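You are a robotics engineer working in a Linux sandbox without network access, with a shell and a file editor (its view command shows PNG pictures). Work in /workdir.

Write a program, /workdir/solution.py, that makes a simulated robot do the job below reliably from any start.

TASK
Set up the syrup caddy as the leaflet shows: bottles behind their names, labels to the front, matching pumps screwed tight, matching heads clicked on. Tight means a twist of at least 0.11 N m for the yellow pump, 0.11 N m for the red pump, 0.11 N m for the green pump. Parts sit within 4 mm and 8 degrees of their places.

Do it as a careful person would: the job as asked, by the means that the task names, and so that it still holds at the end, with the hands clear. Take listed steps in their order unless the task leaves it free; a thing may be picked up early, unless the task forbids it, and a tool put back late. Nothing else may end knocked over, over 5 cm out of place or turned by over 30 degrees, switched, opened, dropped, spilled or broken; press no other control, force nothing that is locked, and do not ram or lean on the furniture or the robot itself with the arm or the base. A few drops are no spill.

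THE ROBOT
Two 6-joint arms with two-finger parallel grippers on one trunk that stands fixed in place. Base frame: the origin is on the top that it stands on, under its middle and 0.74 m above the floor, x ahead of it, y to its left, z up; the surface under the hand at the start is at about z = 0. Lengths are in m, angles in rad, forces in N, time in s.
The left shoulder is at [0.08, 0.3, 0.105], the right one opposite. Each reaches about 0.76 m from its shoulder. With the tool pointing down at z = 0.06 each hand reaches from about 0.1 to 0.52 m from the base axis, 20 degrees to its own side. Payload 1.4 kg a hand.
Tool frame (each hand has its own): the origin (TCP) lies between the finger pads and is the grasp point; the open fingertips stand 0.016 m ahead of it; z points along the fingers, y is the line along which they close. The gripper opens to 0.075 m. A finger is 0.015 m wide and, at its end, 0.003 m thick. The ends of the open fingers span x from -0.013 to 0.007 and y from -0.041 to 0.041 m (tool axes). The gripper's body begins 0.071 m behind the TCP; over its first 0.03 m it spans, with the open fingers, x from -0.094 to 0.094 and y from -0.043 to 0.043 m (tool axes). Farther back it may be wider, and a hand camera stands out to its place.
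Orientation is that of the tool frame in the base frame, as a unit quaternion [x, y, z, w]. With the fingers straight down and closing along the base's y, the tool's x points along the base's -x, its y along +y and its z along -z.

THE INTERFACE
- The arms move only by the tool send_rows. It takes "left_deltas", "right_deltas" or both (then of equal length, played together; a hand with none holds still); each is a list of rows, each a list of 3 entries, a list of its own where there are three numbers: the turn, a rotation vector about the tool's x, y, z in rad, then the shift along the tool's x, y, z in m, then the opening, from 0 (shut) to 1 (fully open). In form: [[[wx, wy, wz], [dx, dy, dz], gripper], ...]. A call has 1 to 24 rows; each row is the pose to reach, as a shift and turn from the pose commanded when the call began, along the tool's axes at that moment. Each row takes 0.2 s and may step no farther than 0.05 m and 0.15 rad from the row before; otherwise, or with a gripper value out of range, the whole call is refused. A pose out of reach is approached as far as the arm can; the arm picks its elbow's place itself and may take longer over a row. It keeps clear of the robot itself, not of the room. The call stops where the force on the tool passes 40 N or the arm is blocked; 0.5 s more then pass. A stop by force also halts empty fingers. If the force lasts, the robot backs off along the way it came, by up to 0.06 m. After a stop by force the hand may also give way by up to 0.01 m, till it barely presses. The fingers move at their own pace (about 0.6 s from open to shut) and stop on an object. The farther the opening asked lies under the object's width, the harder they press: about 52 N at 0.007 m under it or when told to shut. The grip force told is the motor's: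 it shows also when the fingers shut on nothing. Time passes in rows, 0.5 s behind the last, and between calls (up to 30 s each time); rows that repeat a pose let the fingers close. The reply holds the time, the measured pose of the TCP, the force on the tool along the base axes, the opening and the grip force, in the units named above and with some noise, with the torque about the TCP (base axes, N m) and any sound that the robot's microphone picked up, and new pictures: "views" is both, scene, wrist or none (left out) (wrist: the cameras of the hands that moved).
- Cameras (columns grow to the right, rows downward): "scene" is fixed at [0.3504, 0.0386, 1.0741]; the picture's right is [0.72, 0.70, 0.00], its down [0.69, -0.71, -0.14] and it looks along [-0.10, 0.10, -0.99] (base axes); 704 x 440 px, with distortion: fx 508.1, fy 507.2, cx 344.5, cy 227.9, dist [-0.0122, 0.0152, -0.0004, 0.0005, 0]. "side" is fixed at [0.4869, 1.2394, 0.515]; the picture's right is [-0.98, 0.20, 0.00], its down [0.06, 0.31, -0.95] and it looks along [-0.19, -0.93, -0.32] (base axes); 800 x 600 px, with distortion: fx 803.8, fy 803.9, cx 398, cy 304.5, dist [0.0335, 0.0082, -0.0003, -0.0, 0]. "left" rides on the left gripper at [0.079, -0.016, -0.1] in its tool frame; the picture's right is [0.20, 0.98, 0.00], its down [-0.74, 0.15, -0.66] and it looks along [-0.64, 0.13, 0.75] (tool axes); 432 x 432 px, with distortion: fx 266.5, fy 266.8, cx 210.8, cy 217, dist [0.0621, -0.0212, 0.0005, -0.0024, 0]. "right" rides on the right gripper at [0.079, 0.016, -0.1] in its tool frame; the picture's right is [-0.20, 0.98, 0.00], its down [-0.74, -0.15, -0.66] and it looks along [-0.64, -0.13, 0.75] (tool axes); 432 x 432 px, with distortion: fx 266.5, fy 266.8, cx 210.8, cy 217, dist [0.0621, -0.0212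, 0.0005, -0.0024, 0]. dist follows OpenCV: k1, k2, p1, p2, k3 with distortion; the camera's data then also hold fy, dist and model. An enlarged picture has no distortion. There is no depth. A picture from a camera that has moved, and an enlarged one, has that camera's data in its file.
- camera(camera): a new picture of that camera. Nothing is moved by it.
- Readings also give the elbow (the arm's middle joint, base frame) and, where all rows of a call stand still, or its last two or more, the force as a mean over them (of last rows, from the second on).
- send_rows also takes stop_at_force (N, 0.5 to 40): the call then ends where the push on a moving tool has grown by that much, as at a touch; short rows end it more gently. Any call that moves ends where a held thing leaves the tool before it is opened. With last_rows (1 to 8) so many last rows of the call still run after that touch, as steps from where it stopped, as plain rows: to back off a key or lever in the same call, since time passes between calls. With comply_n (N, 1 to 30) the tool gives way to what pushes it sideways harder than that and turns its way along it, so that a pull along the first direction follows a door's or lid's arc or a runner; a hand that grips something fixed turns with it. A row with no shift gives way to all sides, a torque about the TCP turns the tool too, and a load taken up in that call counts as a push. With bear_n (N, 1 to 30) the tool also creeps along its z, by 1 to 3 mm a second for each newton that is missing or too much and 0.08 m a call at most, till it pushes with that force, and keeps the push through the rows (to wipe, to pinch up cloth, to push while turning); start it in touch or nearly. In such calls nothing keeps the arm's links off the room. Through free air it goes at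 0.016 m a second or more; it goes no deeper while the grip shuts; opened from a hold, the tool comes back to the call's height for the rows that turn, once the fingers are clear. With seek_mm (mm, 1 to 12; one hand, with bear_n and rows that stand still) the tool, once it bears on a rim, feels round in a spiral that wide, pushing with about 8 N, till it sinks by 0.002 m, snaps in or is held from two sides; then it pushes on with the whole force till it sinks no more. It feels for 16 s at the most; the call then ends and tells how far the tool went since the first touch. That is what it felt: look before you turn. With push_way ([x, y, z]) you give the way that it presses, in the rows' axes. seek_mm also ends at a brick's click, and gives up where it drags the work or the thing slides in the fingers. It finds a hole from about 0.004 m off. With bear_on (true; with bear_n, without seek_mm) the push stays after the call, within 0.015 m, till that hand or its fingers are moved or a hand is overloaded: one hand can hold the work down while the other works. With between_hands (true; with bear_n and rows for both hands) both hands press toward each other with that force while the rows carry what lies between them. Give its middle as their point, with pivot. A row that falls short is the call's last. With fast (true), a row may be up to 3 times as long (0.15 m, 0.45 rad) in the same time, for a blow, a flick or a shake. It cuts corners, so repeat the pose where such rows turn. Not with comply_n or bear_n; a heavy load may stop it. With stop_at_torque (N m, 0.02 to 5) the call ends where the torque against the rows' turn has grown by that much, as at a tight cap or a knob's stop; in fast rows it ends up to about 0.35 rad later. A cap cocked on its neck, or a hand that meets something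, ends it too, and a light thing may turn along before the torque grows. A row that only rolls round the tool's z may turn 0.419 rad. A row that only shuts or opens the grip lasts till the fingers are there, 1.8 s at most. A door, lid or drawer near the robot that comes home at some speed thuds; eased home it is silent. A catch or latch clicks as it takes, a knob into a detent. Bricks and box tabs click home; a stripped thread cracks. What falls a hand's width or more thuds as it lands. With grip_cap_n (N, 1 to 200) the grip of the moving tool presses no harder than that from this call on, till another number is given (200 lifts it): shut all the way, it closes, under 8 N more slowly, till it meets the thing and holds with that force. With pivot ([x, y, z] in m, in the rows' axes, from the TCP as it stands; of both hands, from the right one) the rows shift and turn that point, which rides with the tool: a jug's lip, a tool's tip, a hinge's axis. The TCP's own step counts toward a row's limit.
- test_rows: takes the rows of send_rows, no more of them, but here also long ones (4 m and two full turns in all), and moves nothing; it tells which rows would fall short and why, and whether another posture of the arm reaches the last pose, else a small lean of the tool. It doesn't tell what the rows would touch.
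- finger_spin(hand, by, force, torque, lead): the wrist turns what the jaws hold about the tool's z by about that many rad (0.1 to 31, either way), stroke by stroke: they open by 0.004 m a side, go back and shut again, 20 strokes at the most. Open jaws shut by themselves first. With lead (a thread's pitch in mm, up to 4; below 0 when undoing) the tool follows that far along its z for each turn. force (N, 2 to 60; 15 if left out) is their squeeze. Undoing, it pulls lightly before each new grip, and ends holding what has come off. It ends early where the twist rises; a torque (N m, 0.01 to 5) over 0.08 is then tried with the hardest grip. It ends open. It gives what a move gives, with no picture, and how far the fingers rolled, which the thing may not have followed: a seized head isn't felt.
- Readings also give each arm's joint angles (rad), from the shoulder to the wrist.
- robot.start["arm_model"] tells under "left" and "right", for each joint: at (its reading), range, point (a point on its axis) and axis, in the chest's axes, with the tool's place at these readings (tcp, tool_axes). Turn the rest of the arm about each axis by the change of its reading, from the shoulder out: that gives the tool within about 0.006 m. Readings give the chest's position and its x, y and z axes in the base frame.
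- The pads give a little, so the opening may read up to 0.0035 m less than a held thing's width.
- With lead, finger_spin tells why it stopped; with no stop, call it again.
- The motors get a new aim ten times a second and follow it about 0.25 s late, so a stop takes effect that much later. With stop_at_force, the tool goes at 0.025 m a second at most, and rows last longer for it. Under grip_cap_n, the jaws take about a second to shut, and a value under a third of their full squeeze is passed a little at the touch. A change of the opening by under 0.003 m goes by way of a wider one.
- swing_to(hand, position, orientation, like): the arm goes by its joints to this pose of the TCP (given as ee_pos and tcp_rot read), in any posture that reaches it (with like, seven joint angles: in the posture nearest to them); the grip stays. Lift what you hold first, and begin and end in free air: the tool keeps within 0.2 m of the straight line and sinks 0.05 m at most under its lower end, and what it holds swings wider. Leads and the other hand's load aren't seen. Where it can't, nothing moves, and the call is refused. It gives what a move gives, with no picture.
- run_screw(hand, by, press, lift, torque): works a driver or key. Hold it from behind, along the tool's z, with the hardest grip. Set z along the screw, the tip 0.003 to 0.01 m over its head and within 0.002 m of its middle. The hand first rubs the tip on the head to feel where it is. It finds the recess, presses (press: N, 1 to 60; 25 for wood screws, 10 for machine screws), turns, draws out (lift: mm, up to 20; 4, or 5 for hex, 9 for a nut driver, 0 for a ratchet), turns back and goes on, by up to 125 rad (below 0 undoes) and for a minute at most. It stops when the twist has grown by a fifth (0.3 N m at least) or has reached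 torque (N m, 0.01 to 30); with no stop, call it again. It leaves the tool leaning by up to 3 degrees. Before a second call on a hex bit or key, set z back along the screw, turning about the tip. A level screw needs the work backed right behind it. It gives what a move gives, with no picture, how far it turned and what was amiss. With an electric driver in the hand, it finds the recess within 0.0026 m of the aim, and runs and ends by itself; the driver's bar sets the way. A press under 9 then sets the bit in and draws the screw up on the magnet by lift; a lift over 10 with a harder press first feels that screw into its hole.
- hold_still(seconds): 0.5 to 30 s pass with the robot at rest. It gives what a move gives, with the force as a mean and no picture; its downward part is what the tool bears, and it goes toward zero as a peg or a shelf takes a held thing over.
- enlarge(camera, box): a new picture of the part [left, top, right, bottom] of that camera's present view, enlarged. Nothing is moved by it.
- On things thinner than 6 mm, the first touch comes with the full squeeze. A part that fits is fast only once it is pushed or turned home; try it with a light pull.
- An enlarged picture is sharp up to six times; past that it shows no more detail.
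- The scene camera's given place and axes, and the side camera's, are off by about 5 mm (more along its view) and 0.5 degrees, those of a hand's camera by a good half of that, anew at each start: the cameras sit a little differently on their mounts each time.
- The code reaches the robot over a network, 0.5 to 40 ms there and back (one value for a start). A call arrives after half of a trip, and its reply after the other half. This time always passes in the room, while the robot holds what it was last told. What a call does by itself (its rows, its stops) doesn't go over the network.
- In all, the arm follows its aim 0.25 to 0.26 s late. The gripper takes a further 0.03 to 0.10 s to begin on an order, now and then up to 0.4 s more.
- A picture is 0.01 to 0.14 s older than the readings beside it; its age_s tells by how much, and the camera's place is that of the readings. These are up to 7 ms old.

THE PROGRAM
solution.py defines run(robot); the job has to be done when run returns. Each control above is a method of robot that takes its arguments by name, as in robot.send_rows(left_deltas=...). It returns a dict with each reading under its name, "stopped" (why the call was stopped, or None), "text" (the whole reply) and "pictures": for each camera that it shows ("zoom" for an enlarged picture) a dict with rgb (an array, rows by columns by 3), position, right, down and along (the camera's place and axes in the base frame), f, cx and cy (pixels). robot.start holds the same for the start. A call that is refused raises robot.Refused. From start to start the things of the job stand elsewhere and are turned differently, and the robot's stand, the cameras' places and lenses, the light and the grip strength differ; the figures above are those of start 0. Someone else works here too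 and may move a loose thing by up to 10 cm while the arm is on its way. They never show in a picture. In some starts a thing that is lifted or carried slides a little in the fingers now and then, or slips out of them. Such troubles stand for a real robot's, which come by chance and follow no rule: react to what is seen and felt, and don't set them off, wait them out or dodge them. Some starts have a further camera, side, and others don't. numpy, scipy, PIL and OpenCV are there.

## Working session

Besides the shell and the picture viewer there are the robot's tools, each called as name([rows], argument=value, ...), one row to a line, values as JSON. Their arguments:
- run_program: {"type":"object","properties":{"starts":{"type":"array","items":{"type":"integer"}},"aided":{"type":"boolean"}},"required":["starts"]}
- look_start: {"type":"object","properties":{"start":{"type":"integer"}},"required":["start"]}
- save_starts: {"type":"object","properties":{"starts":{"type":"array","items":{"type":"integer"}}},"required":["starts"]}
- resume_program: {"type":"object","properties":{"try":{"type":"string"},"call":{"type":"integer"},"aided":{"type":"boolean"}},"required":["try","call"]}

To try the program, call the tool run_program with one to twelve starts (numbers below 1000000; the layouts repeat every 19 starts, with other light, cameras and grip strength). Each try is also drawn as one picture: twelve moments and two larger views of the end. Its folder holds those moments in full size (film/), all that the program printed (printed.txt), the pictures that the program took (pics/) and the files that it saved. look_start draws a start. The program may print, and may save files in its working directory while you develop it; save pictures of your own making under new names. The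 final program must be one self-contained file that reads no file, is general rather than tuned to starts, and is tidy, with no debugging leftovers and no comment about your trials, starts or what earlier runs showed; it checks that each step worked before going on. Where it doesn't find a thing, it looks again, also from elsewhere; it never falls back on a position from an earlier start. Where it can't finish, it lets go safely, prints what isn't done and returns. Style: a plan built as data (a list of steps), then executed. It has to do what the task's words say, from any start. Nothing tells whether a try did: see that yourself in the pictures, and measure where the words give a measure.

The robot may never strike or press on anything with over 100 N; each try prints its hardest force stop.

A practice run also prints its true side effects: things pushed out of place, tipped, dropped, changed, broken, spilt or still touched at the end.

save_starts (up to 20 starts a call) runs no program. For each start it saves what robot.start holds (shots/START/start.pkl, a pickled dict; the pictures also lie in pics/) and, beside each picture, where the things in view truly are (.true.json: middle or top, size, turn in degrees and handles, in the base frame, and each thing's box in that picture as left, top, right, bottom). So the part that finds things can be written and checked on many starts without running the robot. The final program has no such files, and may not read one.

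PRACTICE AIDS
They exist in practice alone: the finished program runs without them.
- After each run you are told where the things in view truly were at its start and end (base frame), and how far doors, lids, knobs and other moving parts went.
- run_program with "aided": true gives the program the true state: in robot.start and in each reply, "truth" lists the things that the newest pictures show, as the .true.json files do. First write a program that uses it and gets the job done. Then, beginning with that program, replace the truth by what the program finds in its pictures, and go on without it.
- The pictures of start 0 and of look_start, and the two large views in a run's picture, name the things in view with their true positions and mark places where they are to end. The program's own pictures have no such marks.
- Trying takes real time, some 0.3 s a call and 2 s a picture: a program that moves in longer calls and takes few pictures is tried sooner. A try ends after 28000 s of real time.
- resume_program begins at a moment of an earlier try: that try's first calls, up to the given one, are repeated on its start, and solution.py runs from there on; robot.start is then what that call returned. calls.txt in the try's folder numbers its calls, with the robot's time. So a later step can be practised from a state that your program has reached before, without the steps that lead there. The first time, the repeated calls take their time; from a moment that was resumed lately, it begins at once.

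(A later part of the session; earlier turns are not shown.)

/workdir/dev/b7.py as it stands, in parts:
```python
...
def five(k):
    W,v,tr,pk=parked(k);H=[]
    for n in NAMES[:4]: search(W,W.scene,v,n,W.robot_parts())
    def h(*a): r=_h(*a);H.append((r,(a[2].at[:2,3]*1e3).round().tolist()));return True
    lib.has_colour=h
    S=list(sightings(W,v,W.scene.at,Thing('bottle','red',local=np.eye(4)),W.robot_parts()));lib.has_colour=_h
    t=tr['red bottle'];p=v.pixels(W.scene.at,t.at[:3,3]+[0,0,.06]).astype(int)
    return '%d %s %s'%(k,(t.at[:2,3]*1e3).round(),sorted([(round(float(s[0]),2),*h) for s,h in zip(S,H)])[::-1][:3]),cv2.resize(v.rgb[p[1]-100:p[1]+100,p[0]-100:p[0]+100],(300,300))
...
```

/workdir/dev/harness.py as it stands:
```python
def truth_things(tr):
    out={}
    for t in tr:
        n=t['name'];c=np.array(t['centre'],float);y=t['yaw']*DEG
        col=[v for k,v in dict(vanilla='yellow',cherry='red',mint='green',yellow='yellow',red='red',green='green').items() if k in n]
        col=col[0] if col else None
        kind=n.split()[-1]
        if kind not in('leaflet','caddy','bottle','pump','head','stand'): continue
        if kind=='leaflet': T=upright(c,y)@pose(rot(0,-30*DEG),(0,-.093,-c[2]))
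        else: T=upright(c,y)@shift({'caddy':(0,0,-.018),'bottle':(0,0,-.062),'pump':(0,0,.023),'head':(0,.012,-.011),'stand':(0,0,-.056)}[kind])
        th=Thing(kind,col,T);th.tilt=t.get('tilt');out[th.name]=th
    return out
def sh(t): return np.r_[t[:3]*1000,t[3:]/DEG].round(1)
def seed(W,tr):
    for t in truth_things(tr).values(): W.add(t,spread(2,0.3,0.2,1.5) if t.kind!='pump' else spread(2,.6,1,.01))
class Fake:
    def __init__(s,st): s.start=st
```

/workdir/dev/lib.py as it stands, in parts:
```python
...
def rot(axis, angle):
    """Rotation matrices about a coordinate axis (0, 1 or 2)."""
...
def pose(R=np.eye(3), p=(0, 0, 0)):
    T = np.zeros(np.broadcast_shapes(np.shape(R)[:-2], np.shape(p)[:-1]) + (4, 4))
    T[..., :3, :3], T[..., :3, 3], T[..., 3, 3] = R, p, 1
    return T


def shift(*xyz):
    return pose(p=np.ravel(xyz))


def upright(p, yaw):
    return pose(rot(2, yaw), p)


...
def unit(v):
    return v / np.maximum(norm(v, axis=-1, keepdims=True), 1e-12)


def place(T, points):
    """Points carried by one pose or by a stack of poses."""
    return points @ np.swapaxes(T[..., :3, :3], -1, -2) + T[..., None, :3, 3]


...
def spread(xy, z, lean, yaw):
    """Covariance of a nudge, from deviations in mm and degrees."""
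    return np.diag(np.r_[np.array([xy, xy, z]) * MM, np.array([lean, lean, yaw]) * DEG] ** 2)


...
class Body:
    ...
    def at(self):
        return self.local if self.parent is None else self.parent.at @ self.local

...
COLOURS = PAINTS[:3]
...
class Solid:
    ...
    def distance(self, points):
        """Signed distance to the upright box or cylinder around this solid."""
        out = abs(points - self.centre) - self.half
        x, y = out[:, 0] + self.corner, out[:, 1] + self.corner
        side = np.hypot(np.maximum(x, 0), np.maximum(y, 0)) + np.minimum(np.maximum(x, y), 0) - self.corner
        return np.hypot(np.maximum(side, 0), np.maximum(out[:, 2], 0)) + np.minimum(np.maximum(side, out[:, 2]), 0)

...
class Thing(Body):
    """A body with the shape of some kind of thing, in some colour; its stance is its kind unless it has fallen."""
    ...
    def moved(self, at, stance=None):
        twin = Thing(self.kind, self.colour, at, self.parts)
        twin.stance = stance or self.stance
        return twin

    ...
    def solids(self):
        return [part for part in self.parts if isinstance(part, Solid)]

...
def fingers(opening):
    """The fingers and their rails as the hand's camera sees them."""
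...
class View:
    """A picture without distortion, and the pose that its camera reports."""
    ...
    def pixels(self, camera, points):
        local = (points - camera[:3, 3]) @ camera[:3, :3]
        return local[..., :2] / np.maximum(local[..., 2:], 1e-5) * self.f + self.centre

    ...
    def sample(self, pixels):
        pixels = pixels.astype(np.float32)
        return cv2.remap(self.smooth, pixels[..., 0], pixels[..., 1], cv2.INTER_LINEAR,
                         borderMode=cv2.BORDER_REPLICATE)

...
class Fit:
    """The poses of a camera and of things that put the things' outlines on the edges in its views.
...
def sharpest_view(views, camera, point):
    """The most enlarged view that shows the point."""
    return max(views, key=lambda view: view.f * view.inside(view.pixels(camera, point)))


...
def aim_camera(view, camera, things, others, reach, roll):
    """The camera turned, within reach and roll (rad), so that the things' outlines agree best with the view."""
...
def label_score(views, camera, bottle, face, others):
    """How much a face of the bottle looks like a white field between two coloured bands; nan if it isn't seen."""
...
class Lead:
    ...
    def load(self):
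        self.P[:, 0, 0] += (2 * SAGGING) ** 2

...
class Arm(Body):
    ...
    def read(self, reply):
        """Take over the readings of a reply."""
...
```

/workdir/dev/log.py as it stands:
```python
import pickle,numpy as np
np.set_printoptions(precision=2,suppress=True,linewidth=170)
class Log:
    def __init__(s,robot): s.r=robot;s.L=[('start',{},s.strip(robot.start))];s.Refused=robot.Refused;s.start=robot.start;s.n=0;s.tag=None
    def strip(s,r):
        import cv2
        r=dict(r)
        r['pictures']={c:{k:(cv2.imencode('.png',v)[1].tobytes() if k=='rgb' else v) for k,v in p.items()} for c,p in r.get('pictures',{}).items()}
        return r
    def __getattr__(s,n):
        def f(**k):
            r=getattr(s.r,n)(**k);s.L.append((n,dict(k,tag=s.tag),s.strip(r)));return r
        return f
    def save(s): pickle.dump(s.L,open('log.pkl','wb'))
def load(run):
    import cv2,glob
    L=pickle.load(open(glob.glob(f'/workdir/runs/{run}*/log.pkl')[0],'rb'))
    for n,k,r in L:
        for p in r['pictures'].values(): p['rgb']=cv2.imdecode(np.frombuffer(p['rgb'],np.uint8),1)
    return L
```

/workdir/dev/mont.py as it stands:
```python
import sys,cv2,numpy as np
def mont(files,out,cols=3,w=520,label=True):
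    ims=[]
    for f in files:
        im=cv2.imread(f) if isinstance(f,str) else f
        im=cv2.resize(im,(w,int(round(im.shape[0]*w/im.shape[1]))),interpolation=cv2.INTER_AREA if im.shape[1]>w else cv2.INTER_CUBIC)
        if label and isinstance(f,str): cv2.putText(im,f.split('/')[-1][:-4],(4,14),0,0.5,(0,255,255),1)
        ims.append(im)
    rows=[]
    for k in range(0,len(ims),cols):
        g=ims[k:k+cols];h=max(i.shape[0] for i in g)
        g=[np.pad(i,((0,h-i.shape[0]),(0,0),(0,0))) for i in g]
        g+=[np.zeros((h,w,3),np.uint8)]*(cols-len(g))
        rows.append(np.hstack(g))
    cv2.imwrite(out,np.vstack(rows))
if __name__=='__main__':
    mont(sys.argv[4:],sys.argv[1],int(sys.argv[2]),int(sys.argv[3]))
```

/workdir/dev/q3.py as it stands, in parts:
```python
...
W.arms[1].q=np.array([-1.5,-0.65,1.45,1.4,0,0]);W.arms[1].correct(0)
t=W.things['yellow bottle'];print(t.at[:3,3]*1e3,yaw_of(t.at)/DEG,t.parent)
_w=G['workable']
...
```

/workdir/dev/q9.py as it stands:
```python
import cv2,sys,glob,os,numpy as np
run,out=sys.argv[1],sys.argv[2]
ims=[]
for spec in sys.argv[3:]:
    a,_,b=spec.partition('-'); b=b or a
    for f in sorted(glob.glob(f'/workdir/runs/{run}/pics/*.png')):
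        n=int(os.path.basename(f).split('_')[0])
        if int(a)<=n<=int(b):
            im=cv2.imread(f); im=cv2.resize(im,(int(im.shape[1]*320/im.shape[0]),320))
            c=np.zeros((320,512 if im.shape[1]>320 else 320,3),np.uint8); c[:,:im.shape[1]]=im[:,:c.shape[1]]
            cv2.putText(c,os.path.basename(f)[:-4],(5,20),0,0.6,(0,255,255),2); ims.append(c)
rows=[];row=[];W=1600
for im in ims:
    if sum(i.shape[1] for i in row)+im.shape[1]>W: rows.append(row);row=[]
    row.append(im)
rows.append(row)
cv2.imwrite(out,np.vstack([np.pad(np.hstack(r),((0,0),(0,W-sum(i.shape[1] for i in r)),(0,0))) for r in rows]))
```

View /workdir/runs/047_start621/film.png

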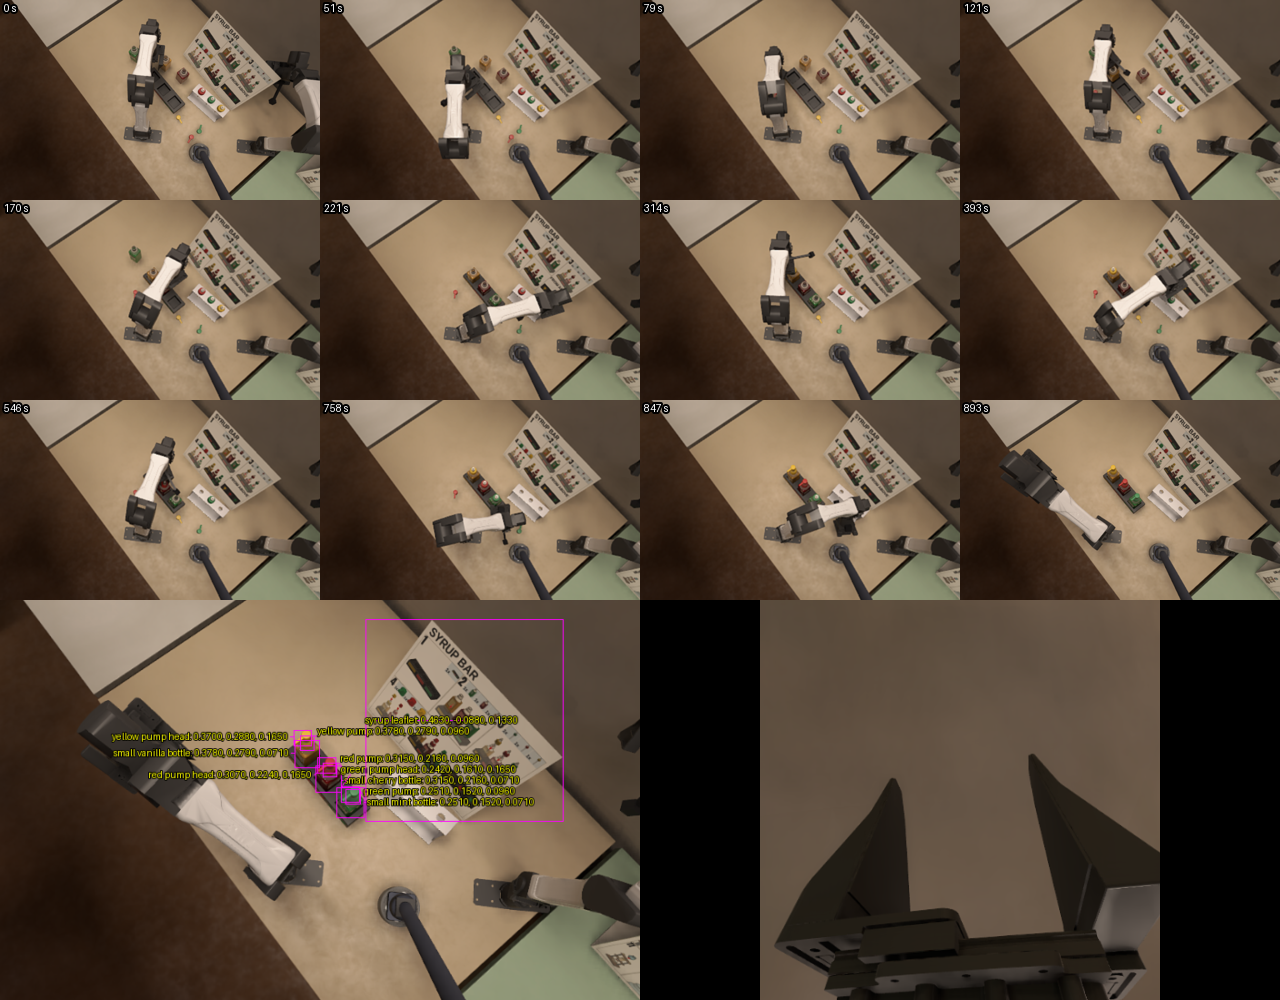

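```bash
cd /workdir; python3 dev/q9.py 047_start621 dev/m.png 20 23 27 128 131 135 149 166 169 173 176 184-188 194 205 209 212
```

```text
(no output)
```

View /workdir/dev/m.png

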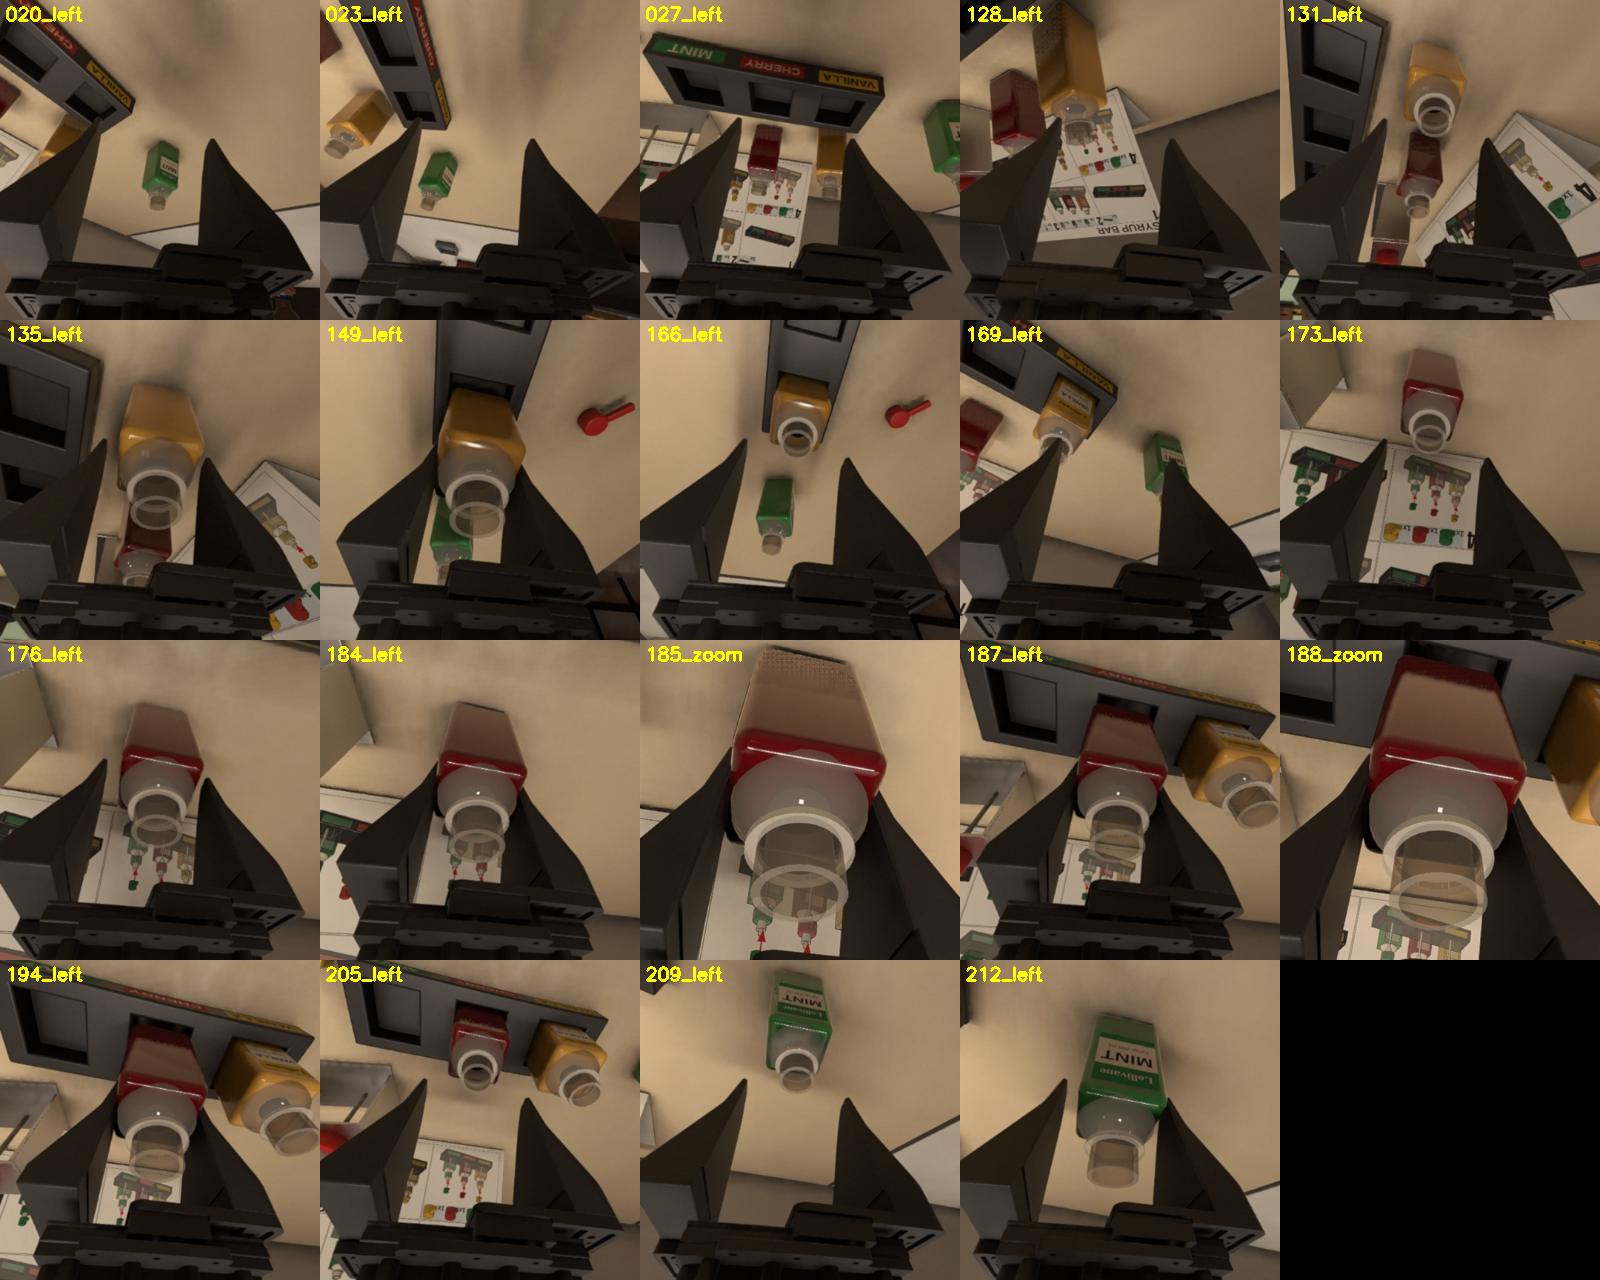

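```bash
cd /workdir; cp solution.py dev/final_v4.py; rm -rf dev/src_v4; cp -r dev/src dev/src_v4; cd dev; ls; cat replay.py; cat build.py; grep -l label_score *.py; ls -d ../runs/*/log.pkl | wc -l; nproc; free -g
```

```text
b0.py
b1.npy
b1.py
b10.py
b2.py
b3.npy
b3.py
b4.py
b5.py
b6.py
b6.txt
b7.py
b8.pkl
b8.py
b9.py
build.py
calls.py
data.py
e.py
e1.py
e2.py
e3.py
e4.py
e5.py
e6.py
e7.py
ed.py
f1.py
f2.py
f3.py
f4.py
f5.py
faces.py
final_v4.py
fs.py
fs2.py
harness.py
k0.py
kin.py
lab.py
lay.py
lib.py
log.py
m.png
m0.png
m1.png
m204.png
m205.png
m206.png
m211.png
mont.py
o.pkl
p1.py
p10.py
p11.py
p12.py
p13.py
p14.py
p15.py
p16.py
p17.py
p18.py
p19.py
p2.py
p20.py
p3.py
p4.py
p5.py
p6.py
p7.py
p8.py
p9.py
pr.py
pr2.py
pr3.py
pr4.py
q1.py
q2.py
q3.py
q4.py
q5.py
q6.py
q7.py
q8.py
q9.py
r1.py
r2.py
r3.py
r4.py
r5.py
r51.py
r52.py
r53.py
r54.py
r55.py
r56.py
r57.py
r58.py
r59.py
r6.py
r60.py
r7.py
r8.py
r9.py
rect.py
replay.py
rn.py
s133.pkl
sc0.png
sc1.png
sc2.png
sc3.png
sd0.png
sd1.png
sd2.png
sl.py
src
src_v1
src_v2
src_v3
src_v4
sum.py
sum2.py
t.py
t2.py
t3.py
t4.py
tq.py
util.py
v1.py
vis0.py
x1.py
x2.py
x3.py
x4.py
x5.py
"""replay RUN look-numbers...: runs the run's own solution.py against its log and draws the looks"""
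import sys,pickle,glob,cv2,numpy as np,os
from log import load
from mont import mont
class End(BaseException): pass
class Replay:
    class Refused(Exception): pass
    def __init__(s,L,stop): s.L,s.i,s.start,s.stop=L,0,L[0][2],stop
    def __getattr__(s,n):
        def f(**k):
            s.i+=1
            if s.i>min(s.stop,len(s.L)-1): raise End
            if s.L[s.i][0]!=n: print('DIVERGED at',s.i,n,s.L[s.i][0]);raise End
            return s.L[s.i][2]
        return f
def draw(G,fit,view,k=2):
    im=cv2.resize(view.rgb[:,:,::-1],None,fx=k,fy=k,interpolation=cv2.INTER_CUBIC)
    im=(255*(im/255.)**0.7).astype(np.uint8)
    for fit,b in [(f,b) for f in fit for b in f.batches]:
        if b['view'] is not view: continue
        u=view.pixels(fit.camera,b['points']);ok=(b['like']>0.35)&(abs(b['miss'])<3*b['noise'])
        for p,o in zip(u,ok): cv2.circle(im,tuple(((p+.5)*k-.5).round().astype(int)),2,(255,255,0) if o else (255,0,255),-1)
    return im
def replay(run,wanted,hook=None,src=None,stop=None):
    L=load(run);G={'__name__':'x'};exec(compile(open(src or glob.glob(f'/workdir/runs/{run}*/solution.py')[0]).read(),'sol','exec'),G)
    G['Log'].save=lambda s:None;R=Replay(L,stop or max(wanted)+1);ims=[];fits=[]
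    F=G['Fit'];init=F.__init__
    def init2(s,views,*a,**k): init(s,views,*a,**k);s.views=views;fits.append(s)
    F.__init__=init2;obs=G['World'].look
    def obs2(W,arm,*a,**k):
        fits.clear();r=obs(W,arm,*a,**k)
        if R.i in wanted:
            shown=[fits[0]]+[max([f for f in fits if list(f.support)==[t.name]],key=lambda f:f.merit+.07*(f.reach==.05)) for t in (a[0] if a else [])]
            for v in fits[0].views[-1 if os.environ.get('Z') else 0:]:
                im=draw(G,shown,v);cv2.putText(im,str(R.i),(8,40),0,1.2,(0,255,255),2);ims.append(im)
            if hook: hook(G,W,R,shown,arm.camera,fits[0].views)
        return r
    G['World'].look=obs2;cwd=os.getcwd();os.makedirs('/tmp/rp',exist_ok=True);os.chdir('/tmp/rp')
    try: G['run'](R)
    except End: pass
    os.chdir(cwd);return ims
def show(G,W,R,fits,eye,views):
    tr=G['truth_things'](R.L[R.i][2].get('truth') or [])
    print(R.i,'err',(np.array([a.errors[:6]+a.errors[6:] for a in W.arms if a.camera is eye])*57.3).round(1))
    for n,t in tr.items():
        if n in W.things and n!='leaflet' and any(n in f.support for f in fits): print('    ',n,G['sh'](G['twist'](t.at,W.things[n].at)))
if __name__=='__main__':
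    ims=replay(sys.argv[1],[int(a) for a in sys.argv[2:]],show)
    if ims: mont(ims,'/workdir/dev/m.png',min(len(ims),4 if len(ims)>6 else 3 if len(ims)>4 else 2),400 if len(ims)>6 else 520 if len(ims)>4 else 600)
import glob,sys,re
def source(upto='99'):
    return ''.join(open(f).read() for f in sorted(glob.glob('/workdir/dev/src/*.py')) if f.split('/')[-1][:2]<=upto)
if __name__=='__main__':
    s=source()
    open('/workdir/dev/lib.py','w').write(s)
    if sys.argv[1:]==['final']: s=re.sub(r'(?m)^ *say\(.*\n','',s)
    else:
        for f in sys.argv[1:]: s+='\n'+open('/workdir/dev/'+f).read()
    open('/workdir/solution.py','w').write(s)
final_v4.py
lib.py
134
2
               total        used        free      shared  buff/cache   available
Mem:               3           0           3           0           0           3
Swap:              0           0           0
```

```bash
cd /workdir/dev; python3 build.py log.py harness.py r2.py; cat faces.py | head -40; cat lab.py | head -60
```

```text
from replay import *
import sys
out=[]
def hook(G,W,R,fits,eye,views):
    place,hidden,unit,upright=G['place'],G['hidden'],G['unit'],G['upright']
    arm=[a for a in W.arms if a.camera is eye][0];cam=eye.at
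    for n,t in W.things.items():
        if t.kind!='bottle' or not any(f.support.get(n,0)>.45 for f in fits): continue
        for k in range(4):
            T=t.at@upright((0,0,0),k*np.pi/2);z,x=np.mgrid[90:0:-1,-25:25];P=place(T,np.c_[x.ravel()+.5,np.full(x.size,-25),z.ravel()-.5]/1000)
            fac=unit(cam[:3,3]-P.mean(0))@-T[:3,1]
            if fac<.15: continue
            v=G['sharpest_view'](views,cam,P.mean(0));u=v.pixels(cam,P)
            vis=v.inside(u)&~hidden(cam[:3,3],P,[o for o in W.things.values() if o is not t]+[arm.fingers]+W.fixtures)
            if vis.mean()<.4: continue
            out.append(dict(run=run,i=R.i,col=t.colour,k=k,fac=fac,scale=v.f/np.linalg.norm(P.mean(0)-cam[:3,3])/1000,im=v.sample(u.reshape(90,50,2)),vis=vis.reshape(90,50)))
for run in sys.argv[1:]:
    replay(run,range(135),hook,stop=135)
pickle.dump(out,open('/tmp/faces_%s.pkl'%sys.argv[1],'wb'))
import sys,re,glob,pickle,numpy as np
rows=[]
for d in sorted(sum([glob.glob(f'/workdir/runs/{p}*') for p in sys.argv[1:]],[])):
    L=pickle.load(open(d+'/log.pkl','rb'));pend=[]
    for l in open(d+'/say.txt'):
        m=re.match(r' *label (\w+) bottle bottle \[(.*)\] (-?\d+)',l)
        if m: pend.append((m[1],np.array(m[2].split(),float),int(m[3])))
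        m=re.match(r' *#(\d+)',l)
        if m:
            k=int(m[1]);tr=L[k][2].get('truth') or L[k-1][2].get('truth') or []
            for c,s,y in pend:
                t=[t for t in tr if dict(yellow='vanilla',red='cherry',green='mint')[c] in t['name']]
                if t:
                    f=round((t[0]['yaw']-y)/90)%4
                    rows+=[(d[-12:],k,c,i==f,v) for i,v in enumerate(s) if v==v]
            pend=[]
for c in('yellow','red','green'):
    P=[r for r in rows if r[2]==c and r[3]];N=[r for r in rows if r[2]==c and not r[3]]
    print(c,len(P),np.percentile([r[4] for r in P],[0,2,10,50,90]).round(2),len(N),np.percentile([r[4] for r in N],[50,90,98,100]).round(2))
    print('  low',[(r[0][4:],r[1],float(r[4])) for r in sorted(P,key=lambda r:r[4])[:6]]);print('  high',[(r[0][4:],r[1],float(r[4])) for r in sorted(N,key=lambda r:-r[4])[:6]])
```

run_program(starts=[621], aided=true)

```text
start 621: the program ran to its end; ended at 950 s after 657 calls; force stops 0; side effects: none; picture: runs/048_start621/film.png
truly, at the start (base frame, m): small vanilla bottle middle [0.461, 0.224, 0.062], turned 54.0 degrees; small cherry bottle middle [0.398, 0.124, 0.062], turned -46.0 degrees; small mint bottle middle [0.495, 0.395, 0.062], turned -120.0 degrees; yellow pump middle [0.225, -0.07, 0.089], turned -127.0 degrees; yellow pump head middle [0.164, 0.114, 0.011], turned -56.0 degrees; red pump middle [0.3, 0.028, 0.089], turned -127.0 degrees; red pump head middle [0.067, 0.049, 0.011], turned -117.0 degrees; green pump middle [0.262, -0.021, 0.089], turned -127.0 degrees; green pump head middle [0.124, 0.002, 0.011], turned 77.0 degrees; syrup caddy middle [0.315, 0.216, 0.018], turned -135.0 degrees; syrup leaflet middle [0.463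, -0.088, 0.133], turned -136.0 degrees; pump stand middle [0.262, -0.021, 0.056], turned -127.0 degrees
truly, at the end (base frame, m): small vanilla bottle middle [0.378, 0.279, 0.071], turned -137.0 degrees; small cherry bottle middle [0.315, 0.216, 0.071], turned -137.0 degrees; small mint bottle middle [0.251, 0.152, 0.071], turned -137.0 degrees; yellow pump middle [0.378, 0.279, 0.096], turned -61.0 degrees; yellow pump head middle [0.37, 0.288, 0.165], turned -135.0 degrees; red pump middle [0.315, 0.216, 0.096], turned -94.0 degrees; red pump head middle [0.306, 0.224, 0.165], turned -135.0 degrees; green pump middle [0.251, 0.152, 0.096], turned -122.0 degrees; green pump head middle [0.243, 0.161, 0.165], turned -135.0 degrees; syrup leaflet middle [0.463, -0.088, 0.133], turned -136.0 degrees
The caddy is set up.
```

```bash
cd /workdir/dev; cp final_v4.py ../solution.py; cat > s1.py <<'E'
from lib import *
import json,glob,log
G=globals();exec(open('harness.py').read())
np.set_printoptions(precision=2,suppress=True,linewidth=170)
L=log.load('048_start621');tr0=truth_things(L[0][2]['truth'])
def pic(n):
    f=glob.glob(f'/workdir/runs/047_start621/pics/{n:03d}_*.png')[0];p=json.load(open(f[:-3]+'json'));p['rgb']=cv2.imread(f)[:,:,::-1].copy();return p
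print({k:v for k,v in pic(27).items() if k!='rgb'})
ims=[]
for n in (20,23,27,98,102,121,128,131,135,166,169,173,176,205):
    tr=dict(tr0);c=tr['caddy'].at
    if n>=144: tr['yellow bottle']=tr['yellow bottle'].moved(c@shift(-.09,0,.009))
    if n>=205: tr['red bottle']=tr['red bottle'].moved(c@upright((0,0,.009),np.pi/2))
    p=pic(n);v=View(p);views=[v,View(pic(n+1))]
    th=[t for t in tr.values() if t.kind in('caddy','bottle','stand')]
    cam=aim_camera(v,v.told,th,[],.14,.08)
    for r in (.05,.02):
        f=Fit(views,cam,th,block_diag(spread(6,6,2,2),*[spread(.7,.2,.1,.7)]*len(th)),[],r);cam=f.camera
    red=[t for t in f.things if t.name=='red bottle'][0]
    s=[label_score(views,cam,red,k,[t for t in f.things if t is not red]) for k in range(4)]
    print(n,round(f.support['red bottle'],2),np.array(s),np.array([unit(cam[:3,3]-place(red.at@pose(rot(2,k*np.pi/2)),np.array([[0,-.025,.053]]))[0])@-(red.at@pose(rot(2,k*np.pi/2)))[:3,1] for k in range(4)]))
    for k in range(4):
        if s[k]==s[k]:
            T=red.at@pose(rot(2,k*np.pi/2));z,x=np.mgrid[90:0:-1,-25:25];P=place(T,np.c_[x.ravel()+.5,np.full(x.size,-25),z.ravel()-.5]/1000)
            w=sharpest_view(views,cam,P.mean(0));im=cv2.resize(w.sample(w.pixels(cam,P).reshape(90,50,2)).astype(np.uint8)[:,:,::-1],None,fx=3,fy=3)
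            cv2.putText(im,f'{n}/{k} {s[k]:.2f}',(2,14),0,.5,(0,255,255),1);ims.append(im)
cv2.imwrite('m.png',np.hstack(ims))
E
timeout 300 python3 s1.py
```

```text
{'position': [0.1868, 0.375, 0.2164], 'right': [0.6064, 0.7919, -0.0726], 'down': [0.3974, -0.2227, 0.8902], 'along': [0.6888, -0.5686, -0.4497], 'f': 266.5, 'cx': 210.8, 'cy': 217.0, 'fy': 266.8, 'dist': [0.0621, -0.0212, 0.0005, -0.0024, 0], 'model': 'radial', 'age_s': 0.085}
20 0.68 [nan nan nan nan] [-0.14 -0.86  0.01  0.82]
23 0.54 [nan nan nan nan] [ 0.16 -0.8  -0.29  0.74]
27 0.86 [ nan  nan  nan 0.28] [-0.13 -0.9  -0.    0.87]
98 0.23 [nan nan nan nan] [ 0.73 -0.62 -0.78  0.53]
102 0.03 [nan nan nan nan] [ 0.76 -0.62 -0.81  0.53]
121 0.0 [nan nan nan nan] [-0.24 -0.92  0.09  0.89]
128 0.4 [  nan   nan -0.01 -0.14] [-0.75 -0.62  0.67  0.51]
131 0.7 [ nan  nan 0.06  nan] [-0.7  -0.31  0.6   0.14]
135 0.23 [nan nan nan nan] [-0.82 -0.34  0.74  0.14]
166 0.0 [nan nan nan nan] [-0.18 -0.54 -0.02  0.38]
169 0.21 [  nan   nan   nan -0.18] [-0.26 -0.8   0.12  0.74]
173 0.77 [nan nan nan -0.] [-0.06 -0.5  -0.18  0.3 ]
176 0.53 [nan nan nan -0.] [-0.06 -0.61 -0.26  0.37]
205 0.83 [nan nan nan nan] [-0.05 -0.45 -0.18  0.25]
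```

View /workdir/dev/m.png

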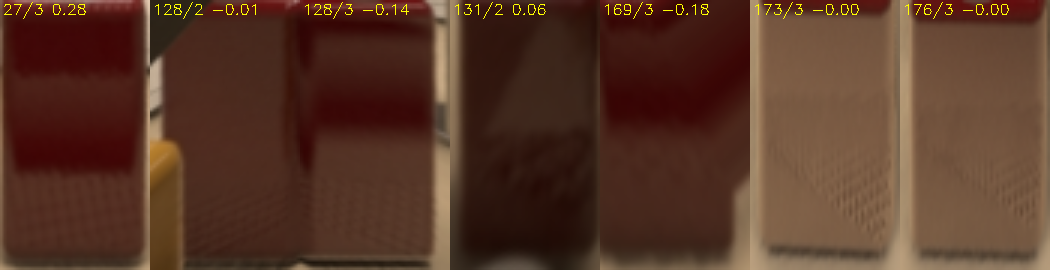

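```bash
cd /workdir/dev; cat > s2.py <<'E'
import os;os.environ['OMP_NUM_THREADS']=os.environ['OPENBLAS_NUM_THREADS']='1'
from lib import *
import json,glob,pickle,sys,time
cv2.setNumThreads(1)
G=globals();exec(open('harness.py').read())
def dec(p): return dict(p,rgb=cv2.imdecode(np.frombuffer(p['rgb'],np.uint8),1))
part=int(sys.argv[1]);t0=time.time();out=[]
files=sorted(glob.glob('/workdir/runs/*/log.pkl'),reverse=True)[part::2]
for fn in files:
    if time.time()-t0>420: break
    L=pickle.load(open(fn,'rb'));run=fn.split('/')[-2]
    if len(L)<300 or not L[0][2].get('truth'): continue
    for i,(n,k,r) in enumerate(L[:420]):
        if n!='camera' or k['camera']=='scene' or not r.get('truth') or i+1>=len(L): continue
        h=k['camera'];tr=truth_things(r['truth'])
        if any(t.kind=='pump' and abs(t.at[2,3]-.111)<.002 and 'caddy' in tr and tr['caddy'].solids()[0].distance(place(inv(tr['caddy'].at),t.at[None,:3,3]*[1,1,0]+[0,0,.01]))[0]<0 for t in tr.values()): break
        v=View(dec(r['pictures'][h]));tool=pose(Rotation.from_quat(r[h+'_tcp_rot']).as_matrix(),r[h+'_ee_pos']);mount=inv(tool)@v.told
        bs=[t for t in tr.values() if t.kind=='bottle' and min(abs(t.at[2,3]),abs(t.at[2,3]-.009))<.0015 and not (t.tilt or 0)>3]
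        if not bs or abs(r[h+'_opening']-.05)<.004: continue
        views=[v]+([View(dec(L[i+1][2]['pictures']['zoom']))] if L[i+1][0]=='enlarge' else [])
        th=bs+[t for t in tr.values() if t.kind in('caddy','stand')];jaws=fingers(r[h+'_opening'])
        fin=lambda c:[Thing('fingers',local=c@inv(mount),parts=jaws)]
        cam=aim_camera(v,v.told,th,fin(v.told),.12,.07)
        for re_ in (.05,.02):
            f=Fit(views,cam,th,block_diag(spread(6,6,2,2),*[spread(.7,.2,.1,.7)]*len(th)),fin(cam),re_);cam=f.camera
        for b in f.things[:len(bs)]:
            if f.support[b.name]<.5: continue
            oth=[t for t in f.things if t is not b]+fin(cam)+[t for t in tr.values() if t.kind in('pump','head')]
            for q in range(4):
                s=label_score(views,cam,b,q,oth)
                if s!=s: continue
                T=b.at@pose(rot(2,q*np.pi/2));x,z=np.meshgrid(np.arange(-25,26),np.arange(0,91));P=place(T,np.c_[x.ravel(),np.full(x.size,-25),z.ravel()]/1000)
                w=sharpest_view(views,cam,P.mean(0));u=w.pixels(cam,P).reshape(91,51,2)
                out.append(dict(run=run,i=i,col=b.colour,face=q,s=s,im=w.sample(u).astype(np.float16),fac=unit(cam[:3,3]-P.mean(0))@-T[:3,1],sz=norm(u[75,25]-u[30,25])/45,sx=norm(u[52,39]-u[52,11])/28,seated=b.at[2,3]>.005,sup=f.support[b.name]))
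    pickle.dump(out,open(f'/tmp/faces{part}.pkl','wb'))
print(part,run,len(out))
E
(python3 s2.py 0 & python3 s2.py 1; wait)
```

```text
Traceback (most recent call last):
  File "/workdir/dev/s2.py", line 17, in <module>
    v=View(dec(r['pictures'][h]));tool=pose(Rotation.from_quat(r[h+'_tcp_rot']).as_matrix(),r[h+'_ee_pos']);mount=inv(tool)@v.told
                                                               ~^^^^^^^^^^^^^^
KeyError: 'left_tcp_rot'
Traceback (most recent call last):
  File "/workdir/dev/s2.py", line 17, in <module>
    v=View(dec(r['pictures'][h]));tool=pose(Rotation.from_quat(r[h+'_tcp_rot']).as_matrix(),r[h+'_ee_pos']);mount=inv(tool)@v.told
                                                               ~^^^^^^^^^^^^^^
KeyError: 'right_tcp_rot'
```

```bash
cd /workdir/dev; python3 - <<'E'
s=open('s2.py').read()
s=s.replace("h=k['camera'];tr=truth_things(r['truth'])","h=k['camera'];tr=truth_things(r['truth']);r={**next(x[2] for x in L[i::-1] if h+'_tcp_rot' in x[2]),**r}")
s=s.replace("if not bs or","if not bs or").replace(">420: break",">360: break")
open('s2.py','w').write(s)
E
(python3 s2.py 0 & python3 s2.py 1; wait)
```

```text
0 005_start0 1688
1 006_start15 2012
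```

```bash
cd /workdir/dev; cat > s3.py <<'E'
from lib import *
import pickle
np.set_printoptions(precision=2,suppress=True,linewidth=170)
D=pickle.load(open('/tmp/faces0.pkl','rb'))+pickle.load(open('/tmp/faces1.pkl','rb'))
def mont(ds,txt,fn='m.png',n=16):
    ims=[]
    for d in ds:
        im=cv2.resize((255*(np.clip(d['im'].astype(np.float32),0,255)/255)**.7).astype(np.uint8)[::-1,:,::-1],None,fx=2,fy=2);im=np.pad(im,((30,2),(0,0),(0,0)))
        for j,t in enumerate(txt(d)): cv2.putText(im,t,(1,12+14*j),0,.4,(0,255,255),1)
        ims.append(im)
    ims+=[ims[0]*0]*(-len(ims)%n)
    cv2.imwrite(fn,np.vstack([np.hstack(ims[i:i+n]) for i in range(0,len(ims),n)]))
if __name__=='__main__':
    show=[]
    for c in COLOURS:
        P=sorted([d for d in D if d['col']==c and d['face']==0],key=lambda d:d['s']);N=sorted([d for d in D if d['col']==c and d['face']],key=lambda d:-d['s'])
        print(c,len(P),np.percentile([d['s'] for d in P],[0,2,10,50,90]),len(N),np.percentile([d['s'] for d in N],[50,90,98,100]))
        show+=P[:8]+P[8::len(P)//8][:8]+N[:16]
    mont(show,lambda d:['%.2f f%.2f'%(d['s'],d['fac']),'%.1f %.1f %s'%(d['sz'],d['sx'],d['run'][9:])])
E
python3 s3.py
```

```text
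yellow 458 [0.02 0.41 0.59 0.89 1.03] 737 [-0.01  0.01  0.04  0.15]
red 485 [0.   0.35 0.58 0.85 1.03] 916 [-0.01  0.02  0.11  0.26]
green 465 [0.01 0.12 0.36 0.59 0.73] 639 [-0.01  0.01  0.06  0.35]
```

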